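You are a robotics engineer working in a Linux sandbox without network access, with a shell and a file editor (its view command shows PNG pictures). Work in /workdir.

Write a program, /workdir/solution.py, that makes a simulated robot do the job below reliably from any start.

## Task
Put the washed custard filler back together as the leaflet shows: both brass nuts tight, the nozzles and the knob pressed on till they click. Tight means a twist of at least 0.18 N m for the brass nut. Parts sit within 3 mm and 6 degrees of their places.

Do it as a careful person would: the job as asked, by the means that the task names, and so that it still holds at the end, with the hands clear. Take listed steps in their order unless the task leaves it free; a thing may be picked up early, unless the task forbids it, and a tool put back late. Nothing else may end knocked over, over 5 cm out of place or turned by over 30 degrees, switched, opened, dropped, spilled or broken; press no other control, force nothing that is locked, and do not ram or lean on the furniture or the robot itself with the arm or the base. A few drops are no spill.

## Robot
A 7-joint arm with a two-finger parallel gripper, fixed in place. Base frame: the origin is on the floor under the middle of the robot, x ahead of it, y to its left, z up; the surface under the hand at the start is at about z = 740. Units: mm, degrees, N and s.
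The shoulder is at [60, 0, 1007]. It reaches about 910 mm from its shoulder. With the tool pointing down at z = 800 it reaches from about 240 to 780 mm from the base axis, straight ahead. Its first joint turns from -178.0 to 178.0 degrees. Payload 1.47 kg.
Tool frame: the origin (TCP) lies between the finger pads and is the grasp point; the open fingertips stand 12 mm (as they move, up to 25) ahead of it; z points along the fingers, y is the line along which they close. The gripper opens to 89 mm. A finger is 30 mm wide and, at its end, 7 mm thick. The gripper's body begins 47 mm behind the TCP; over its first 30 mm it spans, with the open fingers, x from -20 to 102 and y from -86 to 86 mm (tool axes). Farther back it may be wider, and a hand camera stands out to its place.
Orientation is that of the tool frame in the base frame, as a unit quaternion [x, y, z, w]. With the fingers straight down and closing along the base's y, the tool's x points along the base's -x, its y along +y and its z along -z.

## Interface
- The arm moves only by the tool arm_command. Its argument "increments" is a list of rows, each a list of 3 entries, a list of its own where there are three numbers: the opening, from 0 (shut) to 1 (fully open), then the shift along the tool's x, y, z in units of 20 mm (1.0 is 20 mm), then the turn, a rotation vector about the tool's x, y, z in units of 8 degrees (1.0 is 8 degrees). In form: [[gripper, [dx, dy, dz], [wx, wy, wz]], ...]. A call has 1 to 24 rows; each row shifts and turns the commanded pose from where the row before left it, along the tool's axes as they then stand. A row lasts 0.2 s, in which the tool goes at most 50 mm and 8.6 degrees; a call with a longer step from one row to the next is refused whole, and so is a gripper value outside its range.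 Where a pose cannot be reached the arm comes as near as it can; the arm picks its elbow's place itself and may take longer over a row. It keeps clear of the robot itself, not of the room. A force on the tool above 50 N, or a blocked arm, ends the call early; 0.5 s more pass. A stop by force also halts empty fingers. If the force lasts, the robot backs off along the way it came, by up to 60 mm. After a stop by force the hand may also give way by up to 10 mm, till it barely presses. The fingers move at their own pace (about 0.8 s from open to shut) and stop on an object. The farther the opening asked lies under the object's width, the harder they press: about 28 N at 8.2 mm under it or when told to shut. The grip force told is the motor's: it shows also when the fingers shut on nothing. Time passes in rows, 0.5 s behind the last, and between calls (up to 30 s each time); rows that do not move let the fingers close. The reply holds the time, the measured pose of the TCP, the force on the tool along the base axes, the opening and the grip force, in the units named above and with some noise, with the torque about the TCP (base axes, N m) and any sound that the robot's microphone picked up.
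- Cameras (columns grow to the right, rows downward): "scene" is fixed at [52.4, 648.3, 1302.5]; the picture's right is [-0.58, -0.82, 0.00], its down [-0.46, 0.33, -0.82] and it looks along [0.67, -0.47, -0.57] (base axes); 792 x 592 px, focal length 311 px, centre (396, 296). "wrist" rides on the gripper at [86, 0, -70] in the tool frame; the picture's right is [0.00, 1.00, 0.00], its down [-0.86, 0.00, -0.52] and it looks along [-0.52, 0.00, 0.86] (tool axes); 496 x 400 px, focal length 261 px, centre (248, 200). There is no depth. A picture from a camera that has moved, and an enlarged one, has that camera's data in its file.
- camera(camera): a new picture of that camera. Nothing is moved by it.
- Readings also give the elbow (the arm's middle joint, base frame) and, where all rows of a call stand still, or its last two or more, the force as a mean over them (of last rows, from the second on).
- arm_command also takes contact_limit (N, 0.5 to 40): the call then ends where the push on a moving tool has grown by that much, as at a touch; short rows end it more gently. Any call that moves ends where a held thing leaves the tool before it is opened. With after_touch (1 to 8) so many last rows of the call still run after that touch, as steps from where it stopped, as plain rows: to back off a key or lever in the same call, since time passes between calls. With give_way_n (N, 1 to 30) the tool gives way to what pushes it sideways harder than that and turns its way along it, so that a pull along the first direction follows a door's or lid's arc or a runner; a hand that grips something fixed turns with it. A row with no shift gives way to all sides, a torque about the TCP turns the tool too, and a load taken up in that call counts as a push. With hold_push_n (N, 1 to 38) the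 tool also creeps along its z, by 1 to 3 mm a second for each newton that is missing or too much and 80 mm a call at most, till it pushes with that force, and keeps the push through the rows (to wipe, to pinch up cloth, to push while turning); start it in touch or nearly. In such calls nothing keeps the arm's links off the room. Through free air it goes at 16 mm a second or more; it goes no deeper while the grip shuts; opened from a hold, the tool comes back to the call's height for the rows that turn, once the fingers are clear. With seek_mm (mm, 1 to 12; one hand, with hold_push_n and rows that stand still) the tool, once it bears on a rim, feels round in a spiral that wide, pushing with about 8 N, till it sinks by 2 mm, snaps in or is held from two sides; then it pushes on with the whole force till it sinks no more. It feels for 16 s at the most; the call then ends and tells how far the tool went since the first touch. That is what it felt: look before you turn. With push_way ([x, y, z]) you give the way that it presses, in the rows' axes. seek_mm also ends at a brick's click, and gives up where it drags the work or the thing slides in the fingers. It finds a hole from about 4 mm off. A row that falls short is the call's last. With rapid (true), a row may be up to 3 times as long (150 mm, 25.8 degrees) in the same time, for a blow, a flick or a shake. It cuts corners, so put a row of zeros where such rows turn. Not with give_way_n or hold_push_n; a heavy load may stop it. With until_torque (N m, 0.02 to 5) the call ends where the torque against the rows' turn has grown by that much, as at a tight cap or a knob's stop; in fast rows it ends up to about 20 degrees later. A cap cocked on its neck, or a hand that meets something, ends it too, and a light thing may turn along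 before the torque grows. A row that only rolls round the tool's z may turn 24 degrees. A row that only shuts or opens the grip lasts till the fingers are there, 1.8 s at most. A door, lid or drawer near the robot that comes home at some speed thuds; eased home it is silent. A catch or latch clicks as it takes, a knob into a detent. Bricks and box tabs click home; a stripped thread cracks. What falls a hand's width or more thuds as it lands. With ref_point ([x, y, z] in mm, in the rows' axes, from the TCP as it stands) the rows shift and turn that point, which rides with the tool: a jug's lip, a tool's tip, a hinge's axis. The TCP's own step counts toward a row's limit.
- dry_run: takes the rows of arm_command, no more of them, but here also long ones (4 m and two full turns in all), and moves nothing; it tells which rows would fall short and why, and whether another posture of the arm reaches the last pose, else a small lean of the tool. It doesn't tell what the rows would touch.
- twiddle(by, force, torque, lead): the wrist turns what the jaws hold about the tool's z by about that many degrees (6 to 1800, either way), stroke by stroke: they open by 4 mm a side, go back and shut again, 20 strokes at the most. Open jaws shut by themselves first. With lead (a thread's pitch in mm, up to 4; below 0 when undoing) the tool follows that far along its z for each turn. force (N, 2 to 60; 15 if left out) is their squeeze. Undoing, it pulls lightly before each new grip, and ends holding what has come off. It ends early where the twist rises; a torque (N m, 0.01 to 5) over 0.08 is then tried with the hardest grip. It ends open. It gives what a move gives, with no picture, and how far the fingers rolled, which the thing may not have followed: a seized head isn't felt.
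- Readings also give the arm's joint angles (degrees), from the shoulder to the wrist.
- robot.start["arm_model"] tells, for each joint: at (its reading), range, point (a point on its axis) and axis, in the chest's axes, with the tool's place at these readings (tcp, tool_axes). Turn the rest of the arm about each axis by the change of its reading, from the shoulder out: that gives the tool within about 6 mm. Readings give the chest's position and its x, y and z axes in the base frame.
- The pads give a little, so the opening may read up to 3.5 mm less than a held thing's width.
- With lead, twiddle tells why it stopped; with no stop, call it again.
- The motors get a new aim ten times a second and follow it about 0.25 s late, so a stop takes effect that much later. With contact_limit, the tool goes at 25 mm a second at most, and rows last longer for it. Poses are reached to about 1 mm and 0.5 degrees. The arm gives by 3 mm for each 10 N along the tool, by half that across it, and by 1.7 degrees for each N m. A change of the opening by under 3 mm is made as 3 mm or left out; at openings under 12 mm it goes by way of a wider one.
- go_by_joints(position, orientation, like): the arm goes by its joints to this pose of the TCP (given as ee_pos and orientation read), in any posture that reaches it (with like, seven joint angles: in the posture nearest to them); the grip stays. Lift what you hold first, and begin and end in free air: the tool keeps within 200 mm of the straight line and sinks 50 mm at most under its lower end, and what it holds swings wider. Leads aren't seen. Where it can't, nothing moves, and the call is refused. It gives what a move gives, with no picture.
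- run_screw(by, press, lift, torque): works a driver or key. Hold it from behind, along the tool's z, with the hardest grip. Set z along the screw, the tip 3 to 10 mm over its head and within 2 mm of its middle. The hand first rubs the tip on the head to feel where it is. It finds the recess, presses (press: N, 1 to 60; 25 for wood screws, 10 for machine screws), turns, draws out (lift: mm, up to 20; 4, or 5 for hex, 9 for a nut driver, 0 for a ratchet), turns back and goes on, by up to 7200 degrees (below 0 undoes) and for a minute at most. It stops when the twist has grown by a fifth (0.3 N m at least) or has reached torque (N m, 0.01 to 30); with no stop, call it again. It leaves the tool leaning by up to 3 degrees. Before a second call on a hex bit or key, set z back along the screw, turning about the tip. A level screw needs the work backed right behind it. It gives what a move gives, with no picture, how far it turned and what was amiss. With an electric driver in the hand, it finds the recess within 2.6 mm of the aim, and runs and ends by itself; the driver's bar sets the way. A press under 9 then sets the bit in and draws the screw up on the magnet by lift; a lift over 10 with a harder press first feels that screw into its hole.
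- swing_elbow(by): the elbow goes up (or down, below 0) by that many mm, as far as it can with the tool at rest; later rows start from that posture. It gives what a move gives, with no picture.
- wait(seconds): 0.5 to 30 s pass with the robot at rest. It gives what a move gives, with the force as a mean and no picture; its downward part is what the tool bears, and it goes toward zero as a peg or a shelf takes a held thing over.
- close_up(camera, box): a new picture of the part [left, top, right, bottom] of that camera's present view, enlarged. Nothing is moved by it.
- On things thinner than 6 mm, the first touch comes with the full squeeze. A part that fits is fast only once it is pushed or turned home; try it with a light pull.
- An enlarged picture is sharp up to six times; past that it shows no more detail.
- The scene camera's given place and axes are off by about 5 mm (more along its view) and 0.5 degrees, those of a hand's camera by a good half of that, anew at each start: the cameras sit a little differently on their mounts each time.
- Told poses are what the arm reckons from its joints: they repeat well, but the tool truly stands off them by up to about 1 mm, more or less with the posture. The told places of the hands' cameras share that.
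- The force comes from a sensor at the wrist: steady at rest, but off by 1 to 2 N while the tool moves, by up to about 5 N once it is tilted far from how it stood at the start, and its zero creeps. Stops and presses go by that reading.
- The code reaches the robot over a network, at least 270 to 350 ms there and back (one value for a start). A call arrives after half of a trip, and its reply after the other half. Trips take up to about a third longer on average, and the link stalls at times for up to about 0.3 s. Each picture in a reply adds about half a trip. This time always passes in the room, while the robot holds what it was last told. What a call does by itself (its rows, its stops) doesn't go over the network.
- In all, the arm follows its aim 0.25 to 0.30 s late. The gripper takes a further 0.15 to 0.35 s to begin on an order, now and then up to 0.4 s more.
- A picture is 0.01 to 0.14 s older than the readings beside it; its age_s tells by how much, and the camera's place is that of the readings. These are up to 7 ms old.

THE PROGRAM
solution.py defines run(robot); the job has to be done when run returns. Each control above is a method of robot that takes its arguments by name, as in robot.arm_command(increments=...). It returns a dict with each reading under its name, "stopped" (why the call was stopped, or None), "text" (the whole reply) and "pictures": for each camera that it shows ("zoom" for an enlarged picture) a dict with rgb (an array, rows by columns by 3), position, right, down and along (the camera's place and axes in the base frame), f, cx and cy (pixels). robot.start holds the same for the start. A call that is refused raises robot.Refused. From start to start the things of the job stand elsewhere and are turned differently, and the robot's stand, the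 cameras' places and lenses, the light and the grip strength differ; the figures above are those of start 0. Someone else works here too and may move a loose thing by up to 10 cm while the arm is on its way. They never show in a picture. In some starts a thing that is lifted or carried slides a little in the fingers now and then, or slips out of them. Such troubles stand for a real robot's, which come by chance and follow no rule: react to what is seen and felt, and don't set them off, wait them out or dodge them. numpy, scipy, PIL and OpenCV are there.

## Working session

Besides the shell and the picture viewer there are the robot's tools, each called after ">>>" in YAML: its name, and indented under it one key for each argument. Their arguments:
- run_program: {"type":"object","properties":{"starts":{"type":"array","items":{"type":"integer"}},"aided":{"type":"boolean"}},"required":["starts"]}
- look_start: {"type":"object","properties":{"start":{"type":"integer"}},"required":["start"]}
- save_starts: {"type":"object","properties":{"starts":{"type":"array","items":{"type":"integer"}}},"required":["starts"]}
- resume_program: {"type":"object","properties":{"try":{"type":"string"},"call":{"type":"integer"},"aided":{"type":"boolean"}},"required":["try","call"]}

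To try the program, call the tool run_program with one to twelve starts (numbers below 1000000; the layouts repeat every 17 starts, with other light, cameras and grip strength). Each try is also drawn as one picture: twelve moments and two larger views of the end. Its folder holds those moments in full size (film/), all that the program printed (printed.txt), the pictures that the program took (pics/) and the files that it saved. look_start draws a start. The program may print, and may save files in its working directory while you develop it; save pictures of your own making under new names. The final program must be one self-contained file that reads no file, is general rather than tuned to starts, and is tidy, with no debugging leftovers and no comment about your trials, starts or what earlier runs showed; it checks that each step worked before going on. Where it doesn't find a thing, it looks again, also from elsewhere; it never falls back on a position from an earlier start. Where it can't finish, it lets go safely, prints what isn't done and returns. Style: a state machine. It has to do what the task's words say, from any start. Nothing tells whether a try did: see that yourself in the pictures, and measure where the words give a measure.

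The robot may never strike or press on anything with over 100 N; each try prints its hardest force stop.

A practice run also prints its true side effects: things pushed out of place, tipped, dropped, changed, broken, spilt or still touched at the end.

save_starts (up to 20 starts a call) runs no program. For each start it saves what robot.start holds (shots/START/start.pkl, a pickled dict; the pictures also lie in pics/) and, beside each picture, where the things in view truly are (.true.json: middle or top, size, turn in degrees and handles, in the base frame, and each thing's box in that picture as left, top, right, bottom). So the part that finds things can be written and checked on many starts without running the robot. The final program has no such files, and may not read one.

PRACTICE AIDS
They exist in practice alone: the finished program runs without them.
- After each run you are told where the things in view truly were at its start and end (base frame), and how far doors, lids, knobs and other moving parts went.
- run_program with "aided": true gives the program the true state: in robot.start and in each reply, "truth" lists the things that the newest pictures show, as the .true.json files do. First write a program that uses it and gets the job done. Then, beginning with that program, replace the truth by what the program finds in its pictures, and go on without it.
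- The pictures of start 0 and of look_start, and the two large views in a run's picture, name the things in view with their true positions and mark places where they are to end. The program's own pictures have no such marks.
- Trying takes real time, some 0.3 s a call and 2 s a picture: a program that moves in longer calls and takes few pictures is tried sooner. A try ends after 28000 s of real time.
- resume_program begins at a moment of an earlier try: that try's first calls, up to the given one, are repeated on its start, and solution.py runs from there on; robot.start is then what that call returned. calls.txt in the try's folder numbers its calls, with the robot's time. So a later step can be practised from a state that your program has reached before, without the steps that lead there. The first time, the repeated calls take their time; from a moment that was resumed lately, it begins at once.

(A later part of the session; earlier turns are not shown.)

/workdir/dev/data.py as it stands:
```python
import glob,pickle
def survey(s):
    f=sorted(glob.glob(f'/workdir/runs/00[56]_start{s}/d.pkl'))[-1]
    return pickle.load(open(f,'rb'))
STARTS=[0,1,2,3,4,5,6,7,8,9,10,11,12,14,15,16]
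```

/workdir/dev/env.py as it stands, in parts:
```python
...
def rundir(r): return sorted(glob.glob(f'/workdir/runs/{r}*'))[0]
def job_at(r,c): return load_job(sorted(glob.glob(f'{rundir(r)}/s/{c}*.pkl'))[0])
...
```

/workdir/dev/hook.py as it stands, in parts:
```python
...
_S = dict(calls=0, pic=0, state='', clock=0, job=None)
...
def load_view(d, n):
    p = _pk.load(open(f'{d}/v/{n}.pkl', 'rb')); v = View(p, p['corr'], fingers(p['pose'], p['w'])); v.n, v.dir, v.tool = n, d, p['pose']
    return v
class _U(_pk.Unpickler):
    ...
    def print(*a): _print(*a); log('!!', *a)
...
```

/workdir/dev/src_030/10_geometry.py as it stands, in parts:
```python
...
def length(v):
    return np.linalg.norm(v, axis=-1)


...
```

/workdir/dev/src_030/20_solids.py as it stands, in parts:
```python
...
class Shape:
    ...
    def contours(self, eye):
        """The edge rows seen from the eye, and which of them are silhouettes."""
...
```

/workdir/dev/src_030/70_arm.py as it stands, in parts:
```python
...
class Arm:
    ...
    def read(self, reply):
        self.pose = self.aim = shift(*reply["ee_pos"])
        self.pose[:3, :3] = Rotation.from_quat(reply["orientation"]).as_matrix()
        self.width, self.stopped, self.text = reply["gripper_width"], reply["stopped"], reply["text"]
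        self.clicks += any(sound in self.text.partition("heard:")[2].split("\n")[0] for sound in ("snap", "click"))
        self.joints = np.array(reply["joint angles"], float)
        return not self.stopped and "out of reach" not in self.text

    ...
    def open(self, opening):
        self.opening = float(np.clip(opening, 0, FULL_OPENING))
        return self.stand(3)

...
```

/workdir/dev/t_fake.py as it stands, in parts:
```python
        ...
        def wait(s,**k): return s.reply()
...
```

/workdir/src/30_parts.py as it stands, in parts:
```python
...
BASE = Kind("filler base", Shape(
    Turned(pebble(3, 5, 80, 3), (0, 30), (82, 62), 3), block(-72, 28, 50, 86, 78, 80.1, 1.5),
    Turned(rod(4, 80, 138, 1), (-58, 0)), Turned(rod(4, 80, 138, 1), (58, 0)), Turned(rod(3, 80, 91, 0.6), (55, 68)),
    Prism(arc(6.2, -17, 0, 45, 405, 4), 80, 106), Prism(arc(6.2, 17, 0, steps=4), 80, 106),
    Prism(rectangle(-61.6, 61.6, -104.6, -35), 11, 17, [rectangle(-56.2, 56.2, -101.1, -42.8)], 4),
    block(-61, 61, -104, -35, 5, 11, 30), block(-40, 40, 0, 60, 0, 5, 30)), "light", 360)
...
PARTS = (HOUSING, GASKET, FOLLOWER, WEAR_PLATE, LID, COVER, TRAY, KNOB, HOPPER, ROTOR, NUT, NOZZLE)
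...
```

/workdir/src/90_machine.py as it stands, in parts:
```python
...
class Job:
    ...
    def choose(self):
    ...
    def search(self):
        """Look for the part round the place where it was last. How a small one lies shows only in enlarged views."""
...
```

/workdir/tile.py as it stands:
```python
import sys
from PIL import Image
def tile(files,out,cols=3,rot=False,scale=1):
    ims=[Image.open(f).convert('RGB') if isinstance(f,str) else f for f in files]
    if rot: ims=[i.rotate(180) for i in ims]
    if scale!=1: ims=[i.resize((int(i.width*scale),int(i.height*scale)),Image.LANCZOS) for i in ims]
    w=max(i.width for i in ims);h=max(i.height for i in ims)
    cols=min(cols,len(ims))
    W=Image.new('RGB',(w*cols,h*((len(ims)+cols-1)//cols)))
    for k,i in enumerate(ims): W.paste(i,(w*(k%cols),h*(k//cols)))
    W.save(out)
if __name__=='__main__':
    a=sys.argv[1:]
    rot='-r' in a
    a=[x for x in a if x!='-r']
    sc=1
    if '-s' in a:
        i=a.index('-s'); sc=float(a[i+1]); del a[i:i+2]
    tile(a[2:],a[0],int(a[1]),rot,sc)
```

```bash
cd /workdir && export OMP_NUM_THREADS=1 && cat > /tmp/t.py <<'EOF'
__name__='x'; exec(open('/workdir/dev/env.py').read()); _S['state']='sweep'
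for k in (BASE,*PARTS):
    n=len(k.shape.contours(np.array([30,-60,250.]))[0]); print(k.name,n,round(k.shape.radius),round(k.shape.radius/n,2))
EOF
python3 /tmp/t.py; cat > dev/t_search2.py <<'EOF'
__name__='x'; exec(open('/workdir/dev/env.py').read()); _S['state']='sweep'
import os
cases=eval(sys.argv[1]); seeds=int(sys.argv[2])
pid=os.fork()
for r,c in cases[(pid==0)::2]:
  for seed in range(seeds):
    d=rundir(r); job=job_at(r,f'{c}_search'); kind=job.thing.kind; W=job.world; W.random=np.random.default_rng(seed)
    W.losses={kind:job.thing.pose}; before=[(t.kind,t.middle) for t in W.things]
    ns=sorted(int(os.path.basename(v)[:-4]) for v in glob.glob(d+'/v/*.pkl')); ns=[k for k in ns if k>c]
    small=kind.shape.small; V=[load_view(d,k) for k in ns[:4 if small else 2]]
    job.overlook=lambda *a,**k:[(V[0],V[2]),(V[1],V[3])] if small else [tuple(V)]
    t0=time.time()
    try:
        st=job.search().__name__; new=job.thing
        if seed==0: job.choose(); st+=f' {job.thing.kind.name} w{job.grip.width} carries {job.grip.carries}'
    except Setback as e: st=str(e); new=job.thing
    moved=[(t.kind.name,t.middle) for t in W.things if t is not new and not any(k is t.kind and length(m-t.middle)<1 for k,m in before)]
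    print(r,c,kind.name,new and (new.middle,round(float(new.score),2)),st,moved,round(time.time()-t0),flush=True)
if pid==0: os._exit(0)
os.wait()
EOF
python3 dev/t_search2.py "[('030_start145',444),('030_start140',581),('030_start149',450),('030_start146',202),('030_start141',200),('029_start96',404),('029_start89',749),('029_start97',222),('029_start94',635),('029_start95',438)]" 3 | sort
```

```text
filler base 1189 144 0.12
pump housing 677 79 0.12
pump gasket 501 76 0.15
follower plate 247 56 0.23
wear plate 398 76 0.19
hopper lid 264 55 0.21
pump cover 594 77 0.13
drip tray 232 60 0.26
dose knob 126 17 0.14
hopper 611 79 0.13
lobe rotor 287 23 0.08
brass nut 198 15 0.07
filling nozzle 263 37 0.14
029_start89 749 brass nut (array([606.21, 332.89, 747.42]), 0.88) choose [] 13
029_start89 749 brass nut (array([606.21, 332.89, 747.42]), 0.88) choose [] 16
029_start89 749 brass nut (array([606.21, 332.89, 747.42]), 0.88) choose hopper w6.5 carries True [] 42
029_start94 635 follower plate (array([465.68, 353.33, 949.59]), 0.0) choose [] 11
029_start94 635 follower plate (array([465.68, 353.33, 949.59]), 0.0) choose [] 11
029_start94 635 follower plate (array([465.68, 353.33, 949.59]), 0.0) choose follower plate w22 carries False [] 17
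029_start95 438 pump gasket (array([337.61, 375.05, 877.01]), 0.0) choose [] 28
029_start95 438 pump gasket (array([337.61, 375.05, 877.01]), 0.0) choose [] 30
029_start95 438 pump gasket (array([337.61, 375.05, 877.01]), 0.0) choose pump gasket w4 carries False [] 34
029_start96 404 brass nut (array([317.39, 423.52, 749.32]), 1.93) choose [] 10
029_start96 404 brass nut (array([317.85, 423.29, 752.26]), 1.84) choose [] 8
029_start96 404 brass nut (array([318.01, 422.89, 751.68]), 1.93) choose brass nut w25 carries True [] 7
029_start97 222 lobe rotor (array([386.67, 354.51, 842.51]), 2.08) choose lobe rotor w32 carries False [] 10
029_start97 222 lobe rotor (array([386.69, 354.52, 842.5 ]), 2.02) choose [] 9
029_start97 222 lobe rotor (array([386.69, 354.52, 842.51]), 1.96) choose [] 6
030_start140 581 filling nozzle (array([369.66, 305.28, 773.87]), 1.77) choose filling nozzle w17.6 carries True [] 17
030_start140 581 filling nozzle (array([369.7 , 305.42, 773.9 ]), 1.84) choose [] 19
030_start140 581 filling nozzle None it is not to be seen [] 19
030_start141 200 wear plate (array([372.89, 403.76, 843.18]), 0.0) choose [] 18
030_start141 200 wear plate (array([372.89, 403.76, 843.18]), 0.0) choose [] 20
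030_start141 200 wear plate (array([372.89, 403.76, 843.18]), 0.0) choose wear plate w6 carries False [] 16
030_start145 444 filling nozzle (array([494.68, 106.89, 748.15]), 2.53) choose filling nozzle w72 carries False [('filling nozzle', array([507.6 , 100.07, 748.78]))] 42
030_start145 444 filling nozzle (array([494.69, 106.94, 747.76]), 2.51) choose [('filling nozzle', array([507.6 , 100.06, 748.83]))] 19
030_start145 444 filling nozzle (array([507.74, 100.33, 748.17]), 2.53) choose [('filling nozzle', array([494.22, 106.44, 748.83]))] 18
030_start146 202 lobe rotor (array([366.36, 353.56, 842.53]), 1.96) choose [] 10
030_start146 202 lobe rotor (array([366.36, 353.56, 842.54]), 1.98) choose lobe rotor w32 carries False [] 11
030_start146 202 lobe rotor (array([366.36, 353.57, 842.54]), 1.95) choose [] 10
030_start149 450 filling nozzle (array([298.14, 376.06, 772.67]), 2.0) choose [] 7
030_start149 450 filling nozzle (array([298.14, 376.09, 772.63]), 1.98) choose [] 8
030_start149 450 filling nozzle (array([298.14, 376.09, 772.65]), 2.06) choose filling nozzle w17.6 carries True [] 9
```

```bash
cd /workdir && wc -l src/*.py && cat src/90_machine.py
```

```text
   101 src/10_geometry.py
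   180 src/20_solids.py
   268 src/30_parts.py
   197 src/40_fit.py
   261 src/50_search.py
   228 src/60_world.py
   121 src/70_arm.py
   256 src/80_plan.py
   531 src/90_machine.py
  2143 total
# ---------------------------------------------------------------- the state machine

MOST_SETBACKS = 10
HOME = 2.8
TWISTS = (0.3, 0.3, 0.3, 0.28, 0.26, 0.24, 0.24)
SWEEPS = ((530, 1100, -34, range(57, -64, -20)), (370, 1070, -24, range(-52, 49, 25)))


class Setback(Exception):
    """Something did not go as it should."""


def require(condition, trouble):
    if not condition:
        raise Setback(trouble)


class Job:
    """Each state is a method that returns the next state. A failed check leads to `recover`.

    `thing` is the part at hand, `hold` its pose in the tool's frame while it is held, `seat` its goal in the host's."""

    def __init__(self, robot):
        self.robot, self.arm = robot, Arm(robot)
        self.world, self.views = None, []
        self.steps = list(STEPS)
        self.begin_step()

    def begin_step(self):
        self.thing = self.grip = self.hold = self.seat = None
        self.setbacks = self.new_plans = self.arm.clicks = 0
        self.failed_grips, self.visited, self.felt_home = [], [], False

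    def advance(self, state):
        try:
            return state()
        except (Setback, self.robot.Refused) as trouble:
            print(f"{self.step.kind.name}, {state.__name__}: {trouble}")
            self.setbacks += 1
            if self.setbacks > MOST_SETBACKS:
                return self.give_up if self.setbacks < MOST_SETBACKS + 4 else None
            return self.recover

    # ------------------------------------------------------------ what the states share

    @property
    def step(self):
        return self.steps[0] if self.steps else STEPS[-1]

    @property
    def host(self):
        return self.world.all(self.step.host)[0]

    @property
    def seen(self):
        """The score from which a fit counts; a part that has had to be looked for may show less well."""
        return max(0.32, 0.5 - 0.06 * self.setbacks)

    def loose(self):
        return [thing for thing in self.world.all(self.step.kind) if not thing.mounted]

    def off_seat(self, pose):
        """How far a pose is out along the seat's axis, how far beside it, and by how many degrees it is turned."""
        relative, period = inverse(self.host.pose @ self.step.seat) @ pose, self.step.kind.period
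        yaw = abs(wrap(heading(relative[:3, 0]), period)) if period >= 90 else 0.0
        return relative[2, 3], length(relative[:2, 3]), max(yaw, angle_between(relative[:3, 2], UP))

    def at_seat(self, thing):
        return thing.kind is self.step.kind and self.off_seat(thing.pose)[1] < 60

    def engaged(self, pose):
        out, beside, turned = self.off_seat(pose)
        return -6 < out < self.step.lead_in + 1.5 and beside < 6 and turned < 15

    def seated(self, pose):
        out, beside, turned = self.off_seat(pose)
        return abs(out) < 3.5 and beside < 3.5 and turned < 6

    def distance_out(self):
        return self.off_seat(self.arm.pose @ self.hold)[0]

    def tool_for(self, distance):
        """The tool's pose that has the held part this far out from its seat."""
        return self.host.pose @ self.seat @ shift(z=distance) @ inverse(self.hold)

    def goals(self, thing):
        """The poses in which a thing would be on its seat; none if it is only in the way."""
        if thing.kind is not self.step.kind:
            return []
        goals = [self.host.pose @ self.step.seat @ spin for spin in thing.kind.spins]
        if self.engaged(thing.pose):
            return [min(goals, key=lambda goal: length(rotvec(inverse(goal) @ thing.pose)))]
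        return goals

    def holding(self):
        arm = self.arm
        return self.hold is not None and arm.width > 0.45 * self.grip.width and "left the tool" not in arm.text

    def travel(self, goal, slack=0.6):
        """Go to a pose, clear of all known things. The arm may end `slack` times 10 mm or 7 degrees short of it."""
        arm, held = self.arm, self.hold is not None
        obstacles = self.world.obstacles(*[self.thing] * held) if self.world else []
        load = (self.thing.kind.shape, self.hold) if held else None
        route = plan_route(arm, goal, obstacles, load)
        if (arm.twisted() and not held) or not arm.can_follow(route + [raised(goal, -80)]):
            arm.follow(plan_route(arm, elbow_room(arm, obstacles, load), obstacles, load))
            require(not arm.stopped, arm.stopped)
            arm.unwind()
            route = plan_route(arm, goal, obstacles, load)
        arm.follow(route + [goal])
        require(not arm.stopped and rows_needed(arm.pose, goal, 10) < slack, arm.stopped or "the arm fell short")

    def slide_to(self, distance, limit):
        """Move the held part along the seat's axis, unless the force on it grows by the limit."""
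        axis = (self.host.pose @ self.seat)[:3, 2]
        self.arm.line(shift(*axis * (distance - self.distance_out())) @ self.arm.aim, 4, contact_limit=limit)
        require(self.holding(), "it slipped out of the fingers")

    def push(self, force, rows=10, **options):
        self.arm.stand(rows, hold_push_n=force, push_way=(-self.hold[:3, 2]).tolist(), **options)
        require(self.holding(), "it slipped out of the fingers")

    def let_go(self):
        if self.hold is not None:
            self.thing.pose, self.hold = self.arm.pose @ self.hold, None
        self.arm.open(self.grip.opening)

    def withdraw(self):
        over, before, _ = way_in(self.arm.aim, self.thing.kind)
        self.arm.follow(straight(self.arm.aim, before, 13) + straight(before, over))

    def over_seat(self, height, opening):
        """An upright pose of the tool with its fingertips this high over the seat."""
        tool = swing(self.arm.aim[:3, 2], -UP) @ self.arm.aim
        tool[:3, 3] = carry(self.host.pose @ self.seat, UP * (height + fingertip(opening)))
        return tool

    def overlook(self, place, enlarge=False):
        """A pair of views from above of the surroundings of a place and, if asked for, a pair of enlarged ones."""
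        bearing, radius = heading(place - SHOULDER), np.clip(length((place - SHOULDER)[:2]) - 35, 280, 690)
        subjects = [None, np.array([place, (*place[:2], TABLE)])] if enlarge else [None]
        views = []
        for side in (-1, 1):
            aside = side * np.degrees((45 + 8 * self.setbacks) / radius)
            tool = within_reach(from_polar([bearing + aside, radius, max(TABLE + 220, place[2] + 110), 0, -26, 0]))
            self.travel(in_the_clear(tool, FULL_OPENING, self.world.obstacles()), slack=8)
            views.append([self.arm.look(subject, 85) for subject in subjects])
        return list(zip(*views))

    def measure(self, thing):
        """A fit of a thing that lies near the hand."""
        kind, others = thing.kind, self.world.bodies(thing)
        view = self.arm.look(thing.skin)
        guesses = [(self.world.settled(kind, thing.pose, 3, 25), LYING, 5)] * (kind not in PLATES)
        guesses += [(thing.pose, LEANING, 5), (thing.pose, LEANING, 9)]
        fit = best_fit(*[Fit([view], kind.shape, *guess, others) for guess in guesses])
        if kind is KNOB:
            fit.pose = face_bore(view, fit.pose)
        return fit

    def see_neighbours(self):
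        for other in self.world.neighbours(self.thing):
            if gap(other.body, [self.thing.body]) < 20:
                fit = self.measure(other)
                other.pose = fit.pose if fit.score > 0.5 and fit.count > 2 * other.kind.shape.radius else other.pose

    def see_thing(self, slack):
        """Measure where the part lies. Tells whether it is within `slack` mm of the plan, and the grip still works."""
        thing, before = self.thing, self.thing.skin
        fit = self.measure(thing)
        if fit.count > thing.kind.shape.radius or not self.setbacks:
            require(fit.score > self.seen, "it is not where it was")
            thing.pose = fit.pose
        tool = thing.pose @ self.grip.tool
        as_planned = (length(thing.skin - before).max() < slack and stretch(tool) < LONGEST_STRETCH + 5
                      and clearance(tool, self.grip.opening, self.world.obstacles(thing)) > -1)
        if not as_planned:
            self.plan_anew("it does not lie as it seemed to")
        return as_planned

    def see_hold(self):
        """Measure how the part sits in the fingers, between which it may have slid, swung or sagged."""
        thing, arm = self.thing, self.arm
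        guess, shape, others = arm.pose @ self.hold, thing.kind.shape, self.world.bodies(thing)
        view = arm.look(carry(guess, shape.skin), 12)
        guess = arm.pose @ self.hold
        fit = best_fit(Fit([view], shape, guess, FIRM_HOLD, 2.5, others, arm.pose),
                       Fit([view], shape, guess, LOOSE_HOLD, 6, others, arm.pose))
        if fit.score < 0.55 and self.grip.width < 10:
            sags = [guess @ self.grip.pivoted(turn(x=angle)) for angle in (-18, -12, -6, 6, 12, 18)]
            fit = best_fit(fit, *[Fit([view], shape, sag, LOOSE_HOLD, 6, others, arm.pose) for sag in sags])
        if fit.score < 0.55:
            whole = arm.look()
            swings = [guess @ self.grip.pivoted(turn(y=angle)) for angle in np.arange(-60, 60, 200 / shape.radius)]
            hits = rummage(whole, thing.kind, swings, lattice(16, 1) @ (arm.pose @ turn(x=90))[:3, :3].T)[:3]
            fit = best_fit(fit, *[Fit([view, whole], shape, hit, LOOSE_HOLD, 4, others, arm.pose) for hit in hits])
        require(fit.score > self.seen, "it does not sit in the fingers as it should")
        thing.pose, self.hold = fit.pose, inverse(arm.pose) @ fit.pose

    def see_host(self):
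        """Measure the base and the part's host from where the hand is. False if the base is not where it was."""
        for host in dict.fromkeys((self.world.all(BASE)[0], self.host)):
            view = self.arm.look(host.skin, 8)
            fit = best_fit(*[Fit([view], host.kind.shape, host.pose, spread, reach, self.world.bodies(host))
                             for spread, reach in ((SETTLED, 3), (LYING, 9))])
            in_view = fit.count > 0.8 * host.kind.shape.radius
            if in_view and fit.score > 0.35:
                self.world.move(host, fit.pose)
            elif in_view and host.kind is BASE:
                return False
        return True

    def put_down(self, **purpose):
        """Set the held part down, if possible as a detour with this purpose. Tells whether it lies level."""
        picks = [(0, self.grip.shut(self.hold))]
        _, level, rest = plan_detour(self.world, self.thing, picks, **purpose)
        if not level:
            rest = plan_righting(self.world, self.thing, picks)[2]
        require(rest is not None, "there is no place to set it down")
        tool = rest @ inverse(self.hold)
        self.travel(raised(tool, self.grip.lift))
        self.arm.line(raised(tool, -1), 4, contact_limit=6)
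        self.let_go()
        self.thing.pose = rest
        self.withdraw()
        return bool(level)

    def plan_anew(self, reason):
        """A few changes of plan are part of the work; more than that count as setbacks."""
        self.new_plans += 1
        require(self.new_plans % 4, reason)

    # ------------------------------------------------------------ states: getting to know the table

    def sweep(self):
        earlier = [View(self.robot.start["pictures"]["scene"]), *self.views]
        self.views, self.arm.opening = [], FULL_OPENING
        for radius, height, lean, offsets in SWEEPS:
            middle = heading(find_table(earlier + self.views)[:3, 3] - SHOULDER) + wrap(7 * self.setbacks, 20)
            for offset in offsets:
                bearing = np.clip(middle + offset, -WIDEST_BEARING, WIDEST_BEARING)
                self.travel(from_polar([bearing, radius, height, 0, lean, 0]), slack=8)
                self.views.append(self.arm.look())
        return self.take_stock if self.world else self.calibrate

    def calibrate(self):
        rough = World(self.views)
        base = rough.spot(rough.mosaic(self.views), BASE)
        require(base, "the filler's base is not to be seen")
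        bearing, radius = to_polar(shift(*base.middle) @ turn(x=180))[:2]
        views = []
        for roll in (135, 45, -45, -135):
            self.travel(from_polar([bearing, radius, TABLE + 200, 0, 0, roll]), slack=3)
            views.append(self.arm.look(base.skin))
        correction, base.pose = calibrate(views, BASE.shape, base.pose)
        require(all(Fit([view], BASE.shape, base.pose, SETTLED, 1.5).score > 0.35 for view in views), "the base has moved")
        self.arm.correction = correction
        for view in self.views:
            view.pose = view.told @ correction
        self.world = World(self.views)
        self.world.things, self.world.floor = [base], float(base.pose[2, 3])
        return self.take_stock

    def take_stock(self):
        world = self.world
        for kinds in (PARTS[:9], (STAND, *PARTS[9:])):
            mosaic = world.mosaic(self.views)
            for kind in world.missing(kinds):
                world.add(world.spot(mosaic, kind))
        world.supports = world.supports or [(SUPPORT, t.pose) for t in world.things if t.kind in PLATES]
        for kind in world.missing(PARTS):
            world.add(likeliest(world.comb(self.views, kind), 1.8))
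        require(self.setbacks or not world.missing(PARTS), "not all parts are to be seen")
        return self.choose if self.loose() else self.scour

    def scour(self):
        """The part shows nowhere: pick out where it was lost or what looks most like it, for a look from close by."""
        kind, losses = self.step.kind, self.world.losses
        hints = self.world.comb(self.views, kind) + ([Thing(kind, losses[kind], 1.9)] if kind in losses else [])
        for hint in hints:
            hint.score -= 0.25 * sum(length(hint.middle - place) < 60 for place in self.visited)
        self.thing = likeliest(hints, 0)
        require(self.thing, "it is not to be seen")
        self.world.add(self.thing)
        self.visited.append(self.thing.middle)
        return self.search

    # ------------------------------------------------------------ states: one step of the leaflet

    def choose(self):
        loose = [thing for thing in self.loose() if self.engaged(thing.pose)] or self.loose()
        require(loose, "it is not to be seen")
        for plans in zip(*[plan_pick(self.world, thing, self.goals(thing), self.failed_grips) for thing in loose]):
            _, grip, goal, self.thing = cheapest(plans)
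            if grip:
                self.grip, self.seat = grip, inverse(self.host.pose) @ goal
                return self.approach
        self.failed_grips = []
        raise Setback("there is no way to grip it")

    def approach(self):
        self.arm.opening = self.grip.opening
        self.travel(way_in(self.thing.pose @ self.grip.tool, self.thing.kind)[0])
        self.see_neighbours()
        if not self.see_thing(25):
            return self.choose
        require(self.arm.line(way_in(self.thing.pose @ self.grip.tool, self.thing.kind)[1], 20), "the arm was stopped")
        return self.pick

    def pick(self):
        thing, arm, grip = self.thing, self.arm, self.grip
        if not self.see_thing(10):
            return self.choose
        _, before, tool = way_in(thing.pose @ grip.tool, thing.kind)
        arm.follow(straight(arm.aim, before) + straight(before, tool, 5), contact_limit=5)
        short = length((arm.pose - tool)[:3, 3])
        if thing.kind is TRAY and grip.carries and self.setbacks and 8 < short < 15:
            return self.turn_over
        require(short < 4, "the fingers met something")
        if not grip.width:
            return self.drag
        arm.open(0)
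        require(abs(arm.width - grip.width) < 5 and arm.width > 1.4, "the fingers missed it")
        self.hold, self.felt_home = grip.hold.copy(), False
        self.hold[[0, 2], 3] -= (inverse(tool) @ arm.pose)[[0, 2], 3]
        return self.align if self.engaged(thing.pose) else self.lift

    def turn_over(self):
        """The finger that should have gone into the tray has landed on its bottom."""
        self.thing.pose = TRAY.overturned(self.thing.pose)
        self.withdraw()
        self.plan_anew("it lies upside down")
        return self.choose

    def drag(self):
        arm, rest = self.arm, self.host.pose @ self.seat
        stroke = straight(arm.aim, shift(*(rest - self.thing.pose)[:2, 3]) @ arm.aim, 5)
        arm.follow([arm.aim] * 4 + stroke, hold_push_n=6, push_way=(-arm.aim[2, :3]).tolist())
        self.thing.pose = rest
        self.withdraw()
        self.plan_anew("it is still hemmed in")
        return self.search

    def lift(self):
        require(self.arm.line(raised(self.arm.aim, self.grip.lift), 12) and self.holding(), "it slipped out of the fingers")
        self.see_hold()
        return self.carry

    def carry(self):
        _, grip, goal = plan_direct(self.world, self.thing, [(0, self.grip.shut(self.hold))], self.goals(self.thing))
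        if not grip:
            return self.set_down
        self.seat = inverse(self.host.pose) @ goal
        self.travel(self.tool_for(self.step.lead_in + 18))
        require(self.holding(), "it slipped out of the fingers")
        return self.align

    def set_down(self):
        goals = self.goals(self.thing)
        level = self.put_down(goals=goals) if goals else self.put_down(blocked=self.loose())
        self.plan_anew("it still lies badly")
        return self.choose if level else self.search

    def align(self):
        self.see_hold()
        if not self.see_host():
            return self.find_base
        distance = self.distance_out()
        if distance > self.step.lead_in + 2:
            require(rows_needed(self.arm.pose, self.tool_for(distance), 10) < 0.6, "it has shifted")
        self.arm.line(self.tool_for(np.clip(distance, 0.5, self.step.lead_in + 4)), 5, contact_limit=12)
        return self.insert

    def insert(self):
        stalls = 0
        while self.distance_out() > self.step.firm + HOME:
            before = self.distance_out()
            self.slide_to(-1.5, 6)
            if self.distance_out() > max(before - 1, self.step.firm + HOME):
                require(stalls < 2, "it does not go onto its seat")
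                stalls += 1
                self.push(9, 6, seek_mm=2 + min(self.setbacks, 3))
                require(self.distance_out() < before - 1.5, "it does not go onto its seat")
        finishes = {KNOB: self.press_down, TRAY: self.rub_in, NOZZLE: self.press_on, NUT: self.screw}
        return finishes.get(self.step.kind, self.release)

    def rub_in(self):
        """The tray has little play in its shelf and may ride on the rim, so a fingertip on its floor rubs it in."""
        arm = self.arm
        self.let_go()
        arm.line(raised(arm.aim, -10), 2, contact_limit=3)
        strokes = np.array([(0, 0), (0, -9), (8, -8), (-8, -8), (0, -5)]) @ self.host.pose[:3, :2].T
        tools = [shift(*stroke) @ arm.aim for stroke in strokes]
        arm.follow([tool for a, b in zip(tools, tools[1:]) for tool in straight(a, b, 2)], hold_push_n=6)
        height = self.off_seat(arm.pose @ shift(z=fingertip(arm.width)))[0]
        arm.line(raised(arm.aim, 8))
        require(height < 7.5 + self.setbacks, "it does not lie flat")
        return self.release

    def press_down(self):
        """The knob takes more force than the grip passes on, so the shut fingertips press it."""
        arm = self.arm
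        self.let_go()
        top = self.over_seat(KNOB.shape.high[2], 0)
        arm.follow(straight(arm.aim, raised(arm.aim, 25), 13) + straight(raised(arm.aim, 25), raised(top, 10)))
        arm.open(0)
        arm.line(raised(top, -3), 2.5, contact_limit=4)
        for force in (20, 34, 38):
            if not arm.clicks:
                arm.stand(12, hold_push_n=force)
        arm.stand(6, hold_push_n=1)
        arm.line(raised(top, 10))
        require(arm.clicks, "it did not click")
        return self.release

    def press_on(self):
        for force in (12, 16, 22):
            if not self.arm.clicks:
                self.push(force)
        self.push(1, 6)
        require(self.arm.clicks, "it did not click")
        return self.release

    def screw(self):
        arm = self.arm
        height = np.clip(self.distance_out(), 0, self.step.firm) + 3
        self.let_go()
        arm.line(self.over_seat(height, self.grip.width), 4, contact_limit=8)
        for torque in TWISTS:
            arm.read(self.robot.twiddle(by=1800, force=20, torque=torque, lead=1.25))
            if "torque asked" in arm.text:
                return self.release
            require(not arm.stopped or "N m" in arm.stopped, arm.stopped)
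        raise Setback("it did not come tight")

    def release(self):
        self.let_go()
        self.thing.pose, self.felt_home = self.host.pose @ self.seat, True
        self.withdraw()
        return self.verify

    def verify(self):
        thing = self.thing
        view = self.arm.look(thing.skin)
        fits = [Fit([view], thing.kind.shape, thing.pose, spread, 4, self.world.bodies(thing)) for spread in (LYING, LEANING)]
        fit = fits[fits[1].score > fits[0].score + 0.3]
        require(fit.score > 0.3 and self.seated(fit.pose), "it is not on its seat")
        return self.next_step

    def next_step(self):
        self.thing.pose, self.thing.mounted = self.host.pose @ self.seat, True
        self.steps.pop(0)
        self.begin_step()
        return self.choose if self.steps else self.finish

    def finish(self):
        self.arm.line(raised(self.arm.aim, 40))
        print("The custard filler is assembled.")

    # ------------------------------------------------------------ states: when something went wrong

    def recover(self):
        arm = self.arm
        arm.stand(1)
        if not self.thing:
            return self.sweep
        if not self.holding():
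            if self.hold is not None:
                self.world.losses[self.thing.kind] = arm.pose @ self.hold
            if self.grip:
                self.let_go()
            self.withdraw()
            self.failed_grips += [self.grip] * (self.setbacks > 1)
            return self.search
        afresh = self.setbacks % 4 == 0
        if self.engaged(arm.pose @ self.hold):
            self.slide_to(self.step.lead_in + 15 if afresh else self.distance_out() + 5, 14)
            if self.engaged(arm.pose @ self.hold) or not afresh:
                return self.align
        arm.line(raised(arm.aim, 20))
        if afresh:
            return self.set_down
        self.see_hold()
        return self.carry

    def search(self):
        """Look for the part round the place where it was last. How a small one lies shows only in enlarged views."""
        world, lost = self.world, self.thing
        self.arm.opening = FULL_OPENING
        pairs = self.overlook(lost.middle, enlarge=lost.kind.shape.small)
        world.things.remove(lost)
        for views in reversed(pairs):
            found = likeliest(world.hunt(views, lost.kind), max(1.25, 1.8 - 0.1 * self.setbacks * (not self.felt_home)))
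            if found:
                break
        doubtful = lost.kind is FOLLOWER if found else not self.felt_home and len(self.visited) < 3
        if doubtful and self.at_seat(found or lost):
            found = world.lodged(pairs[0], lost.kind, self.host.pose @ self.step.seat)
            self.visited.append(lost.middle)
        if self.felt_home and (not found or self.seated(found.pose)):
            found = lost
        self.thing = found or world.spot(world.mosaic(pairs[0]), lost.kind)
        world.add(self.thing)
        require(self.thing, "it is not to be seen")
        world.refresh(pairs[0], self.thing)
        return self.next_step if self.thing is lost else self.choose

    def find_base(self):
        base = self.world.all(BASE)[0]
        self.arm.line(raised(self.arm.aim, 70))
        views = self.overlook(base.middle + 130 * UP)[0]
        found = likeliest(self.world.hunt(views, BASE), 1.2)
        if found:
            self.world.move(base, found.pose)
        raise Setback("the base has moved" if found else "the base is not to be seen")

    def give_up(self):
        if self.setbacks == MOST_SETBACKS + 1:
            print("Not done:", ", ".join(step.kind.name for step in self.steps))
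        if self.holding() and not self.engaged(self.arm.pose @ self.hold):
            self.put_down()
        elif self.thing and self.grip:
            self.let_go()
            self.withdraw()


def run(robot):
    job = Job(robot)
    state = job.sweep
    while state:
        state = job.advance(state)
```

```bash
cd /workdir && cat src/60_world.py && cat build.py ed.py
```

```text
# ---------------------------------------------------------------- what is known of the room

LYING = (8, 8, 0.25, 0.2, 0.2, 8)
LEANING = (8, 8, 6, 8, 8, 8)
SETTLED = (0.7, 0.7, 0.3, 0.1, 0.1, 0.3)
FIRM_HOLD = (1, 0.5, 0.3, 0.5, 0.7, 1)
LOOSE_HOLD = (3, 0.7, 3, 1, 5, 3)


class Thing:
    def __init__(self, kind, pose, score=0.0):
        self.kind, self.pose, self.score = kind, pose, score
        self.mounted = False

    @property
    def body(self):
        return self.kind.shape, self.pose

    @property
    def skin(self):
        return carry(self.pose, self.kind.shape.skin)

    @property
    def middle(self):
        return carry(self.pose, self.kind.shape.middle)


def gap(body, others, enough=30.0):
    """The least distance between a body and some others, if it is less than `enough`."""
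    shape, pose = body
    for other, other_pose in others:
        into_other = inverse(other_pose) @ pose
        for a, b, relative in ((shape, other, into_other), (other, shape, inverse(into_other))):
            middle = carry(relative, a.middle)
            if length(middle - np.clip(middle, b.low, b.high)) > a.radius + max(enough, 0):
                break
            points = carry(relative, a.skin)
            points = points[length(points - np.clip(points, b.low, b.high)) <= max(enough, 0)]
            if len(points):
                enough = min(enough, b.distance(points).min())
    return enough


def nearest_views(views, point, count=2):
    return sorted(views, key=lambda v: length(v.eye - point) + 500 * (not v.sees(point[None])[0]))[:count]


def face_spigots(views, pose):
    """The housing's pose or its half turn: whichever has the spigots where something stands out."""
    def contrast(pose):
        points = carry(pose, [[(x + dx, y, 14) for x in (-30, 30) for y in (-34, -37, -40)] for dx in (-12, 0, 12)])
        tones = [sample(view.tone, view.project(points))[:, view.sees(points[1])] for view in views]
        return sum(np.minimum(length(t[1] - t[0]), length(t[1] - t[2])).sum() for t in tones)
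    return max(pose, pose @ turn(z=180), key=contrast)


def face_bore(view, pose):
    """The knob's pose or its overturned one, by whether the end that faces the camera is dark in the middle."""
    facing, averted = sorted((pose, KNOB.overturned(pose)), key=lambda p: length(p[:3, 3] - view.eye))
    if angle_between(facing[:3, 3] - view.eye, facing[:3, 2]) > 72:
        return pose
    rings = carry(facing, [with_z(arc(radius), 0) for radius in (1.5, 9)])
    middle, around = np.median(sample(view.rgb, view.project(rings))[..., 0], axis=1)
    return facing if middle < 0.5 * around else averted


def sighting(views, kind, fit, score):
    """A thing found by a search and a fit. Steel mirrors the table, and is given a head start for that."""
    pose = face_spigots(views, fit.pose) if kind is HOUSING else fit.pose
    return Thing(kind, pose, score + fit.score + 0.25 * (kind.colour == "steel"))


def likeliest(things, least):
    return max((thing for thing in things if thing.score > least), key=lambda thing: thing.score, default=None)


def best_fit(*fits):
    """The first of the fits, unless a later one is clearly better."""
    best = fits[0]
    for fit in fits[1:]:
        best = fit if fit.score > best.score + 0.05 * (best is fits[0]) else best
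    return best


def find_table(views):
    """The table top's rough pose, with its y away from the robot."""
    pose = Mosaic(views, shift(SHOULDER[0]), (1100, 1100), 8).search(TABLE_TOP, border=380)[0][1]
    return pose if pose[:3, 1] @ pose[:3, 3] > 0 else pose @ turn(z=180)


class World:
    def __init__(self, views):
        self.table = Fit(views, TABLE_TOP.shape, find_table(views), (8, 8, 0.1, 0.01, 0.01, 1), reach=14).pose
        hits = Mosaic(views, self.table, (500, 275)).search(LEAFLET, border=40, yaws=range(-6, 7))
        self.leaflet = LEAFLET_BOARD, hits[0][1]
        self.things, self.supports, self.losses, self.floor = [], [], {}, TABLE
        self.random = np.random.default_rng(0)

    def all(self, kind):
        return [thing for thing in self.things if thing.kind is kind]

    def add(self, thing):
        self.things += [thing] if thing else []

    def missing(self, kinds):
        return [kind for kind in kinds for _ in range(kind.count - len(self.all(kind)))]

    def bodies(self, *but):
        return [thing.body for thing in self.things if thing not in but]

    def obstacles(self, *but):
        return [self.leaflet, (WALL, self.table), *self.bodies(*but)]

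    def neighbours(self, thing):
        """The other loose parts, with the nearest first."""
        others = [other for other in self.things if other.kind in PARTS and not other.mounted and other is not thing]
        return sorted(others, key=lambda other: gap(other.body, [thing.body], 100))

    def inset(self, point):
        """How far a point is from the table's edge."""
        return (TABLE_TOP.shape.high - np.abs(carry(inverse(self.table), point)))[:2].min()

    def tall(self):
        return [self.leaflet] + [t.body for t in self.things if t.kind in (BASE, HOPPER)]

    def move(self, thing, pose):
        """Set a thing's pose; what is mounted on the base goes along with it."""
        for rider in self.things:
            if rider.mounted and thing.kind is BASE:
                rider.pose = pose @ inverse(thing.pose) @ rider.pose
        thing.pose = pose

    def mosaic(self, views):
        return Mosaic(views, self.table, (560, 335), blockers=self.tall())

    def spot(self, mosaic, kind):
        """The best match for a kind of thing where no known thing lies, if it is a good one."""
        taken = self.obstacles() + self.supports * (kind not in PLATES)
        border, reach = (86, 14) if kind is HOPPER else (45, 6)
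        hits = mosaic.search(kind, self.floor + 12 * (kind in PLATES), taken, border)
        found = []
        for score, pose in hits:
            if score > hits[0][0] - 0.12 and gap((kind.shape, pose), taken) > -8:
                views = nearest_views(mosaic.views, carry(pose, kind.shape.middle))
                spreads = [LYING] + [LEANING] * (kind in PLATES)
                fit = best_fit(*[Fit(views, kind.shape, pose, spread, reach, self.tall()) for spread in spreads])
                found.append(sighting(views, kind, fit, score))
        return likeliest(found, 0.87)

    def settled(self, kind, pose, height, tilt):
        """The pose laid level on the table, if it is within this height and tilt of that."""
        level = shift(*carry(pose, kind.shape.middle)[:2], self.floor) @ kind.levelled(pose)
        near = bottom(kind.shape, pose) < self.floor + height and angle_between(level[2, :3], pose[2, :3]) < tilt
        return level if near or kind is BASE else pose

    def room(self, shape, others):
        """Points at which the middle of a thing could come to rest: on the table or on other things."""
        axes = [np.arange(low, high, 5 + shape.radius / 10) for low, high in ((-500, 500), (-275, 275), (2, 290))]
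        points = carry(self.table, np.stack(np.meshgrid(*axes), axis=-1).reshape(-1, 3))
        distance = points[:, 2] - self.floor
        for other, pose in others + self.supports:
            local = carry(inverse(pose), points)
            near = np.all((local > other.low - shape.radius) & (local < other.high + shape.radius), axis=1)
            distance[near] = np.minimum(distance[near], other.distance(local[near]))
        points = points[(distance > 0) & (distance < 8 + 0.75 * shape.radius)]
        return points[LEAFLET_BOARD.distance(carry(inverse(self.leaflet[1]), points)) > 0]

    def may_rest(self, body, firm):
        """Whether a body is borne by something, and is sunk neither into the table nor into one of the `firm` bodies."""
        height = bottom(*body) - self.floor
        return min(height, gap(body, firm)) > -6 and min(height, gap(body, self.obstacles() + self.supports)) < 8

    def hunt(self, views, kind):
        """Matches for a kind of thing that may lie anywhere and anyhow; good ones score about 2 or more."""
        shape, found = kind.shape, []
        things = [thing for thing in self.things if kind is not BASE or not (thing.kind is BASE or thing.mounted)]
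        others = [thing.body for thing in things]
        firm = [thing.body for thing in things if thing.mounted or thing.kind is BASE
                or Fit(views, *thing.body, SETTLED, 3, self.bodies(thing)).score > 0.45]
        swarm = Swarm(views, kind, self.floor, [self.leaflet, *others], self.random)
        hits = swarm.search(self.room(shape, others))
        if kind is WEAR_PLATE:
            hits += find_by_holes(views, self.tall())
        for score, pose in hits:
            pose = kind.face_up(pose)
            guesses = [(self.settled(kind, pose, 12, 100), LYING)] + [(pose, LEANING)] * (kind is not BASE)
            fits = [Fit(views, shape, guess, spread, 5, others) for guess, spread in guesses]
            fit = likeliest([fit for fit in fits if fit.visible > 0.36 and self.may_rest((shape, fit.pose), firm)], 0.25)
            if fit:
                found.append(sighting(views, kind, fit, 2 * score + 0.35 * self.expected(kind, fit.pose)))
        return [thing for thing in found if not swarm.taken(thing.middle)]

    def expected(self, kind, pose):
        """How near (0 to 1) a pose is to where the hand last lost such a part."""
        return ramp(length((pose - self.losses[kind])[:2, 3]), 150, 50) if kind in self.losses else 0.0

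    def refresh(self, views, but):
        """Look anew for the loose parts that are no longer where these views should show them."""
        for thing in self.neighbours(but):
            fit = Fit(views, *thing.body, LEANING, 5, self.bodies(thing))
            if fit.visible > 0.4 and fit.score < 0.3:
                self.things.remove(thing)
                self.add(likeliest(self.hunt(views, thing.kind), 1.7) or thing)

    def lodged(self, views, kind, seat):
        """A guess for a part that has fallen onto its seat and hardly shows there; the wear plate may not at all."""
        fits = [Fit(views, kind.shape, seat @ pose, LEANING, 5, self.bodies()) for pose in LODGINGS.get(kind, ())]
        fit = likeliest(fits, 0.42)
        return Thing(kind, fit.pose) if fit else Thing(kind, seat) if kind is WEAR_PLATE else None

    def comb(self, views, kind):
        return [thing for pair in zip(views, views[1:]) for thing in self.hunt(pair, kind)]

    def vacancies(self, thing):
        """Places on the table where a thing might be set down: where it is, and the roomiest ones near by."""
        x, y = np.meshgrid(np.arange(-440, 441, 20), np.arange(-220, 221, 20))
        places = carry(self.table, np.stack([x, y, 0 * x], axis=-1))[..., :2]
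        bodies = self.obstacles(thing) + self.supports
        clutter = cKDTree(np.vstack([carry(pose, shape.skin)[:, :2] for shape, pose in bodies]))
        outline = spaced(carry(thing.kind.levelled(thing.pose), thing.kind.shape.skin), 40)
        rooms = [clutter.query(places[..., None, :] + carry(turn(z=yaw), outline)[:, :2])[0].min(axis=-1)
                 for yaw in range(0, 360, 30)]
        merit = np.minimum(np.percentile(rooms, 80, axis=0), 45) - 0.03 * length(places - thing.middle[:2])
        merit -= 100 * (np.abs(length(places - SHOULDER[:2]) - 500) > 170)
        inward = unit((SHOULDER - thing.middle)[:2])
        near = [thing.middle[:2] + step * inward for step in (0, 40, 80)] * (bottom(*thing.body) < self.floor + 10)
        return [np.append(place, self.floor) for place in (*near, *places[peaks(merit, 6, 3)])]

import glob,sys
head='"""Puts the custard filler back together, in the order of its leaflet."""\n'
src=head+''.join(open(f).read() for f in sorted(glob.glob('/workdir/src/*.py')))
args=dict(a.split('=',1) for a in sys.argv[1:] if '=' in a)
if 'final' not in sys.argv:
    D={'live':True}
    if 'until' in args: D['until']=int(args['until'])
    if 'resume' in args:
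        r,c=args['resume'].split(':'); D['resume']=sorted(glob.glob(f'/workdir/runs/{r}*/s/{c}*.pkl'))[0]; print(D['resume'])
    if 'noscrew' in sys.argv: D['noscrew']=True
    if 'code' in args: D['code']=open(args['code']).read()
    src+=f'\n\nDEV = {D!r}\n'+open('/workdir/dev/hook.py').read()
open('/workdir/solution.py','w').write(src)
compile(src,'solution.py','exec')
def sub(f,a,b,n=1):
    import glob
    p=glob.glob(f'/workdir/src/{f}*')[0] if f[0].isdigit() else '/workdir/'+f
    s=open(p).read()
    assert s.count(a)>=1, ('missing',f,a[:80])
    assert n==0 or s.count(a)==n, ('count',s.count(a),f,a[:80])
    open(p,'w').write(s.replace(a,b))
def between(f,a,b,new):
    import glob
    p=glob.glob(f'/workdir/src/{f}*')[0] if f[0].isdigit() else '/workdir/'+f
    s=open(p).read(); i=s.index(a); j=s.index(b,i+1) if b else len(s)
    open(p,'w').write(s[:i]+new+s[j:])
```

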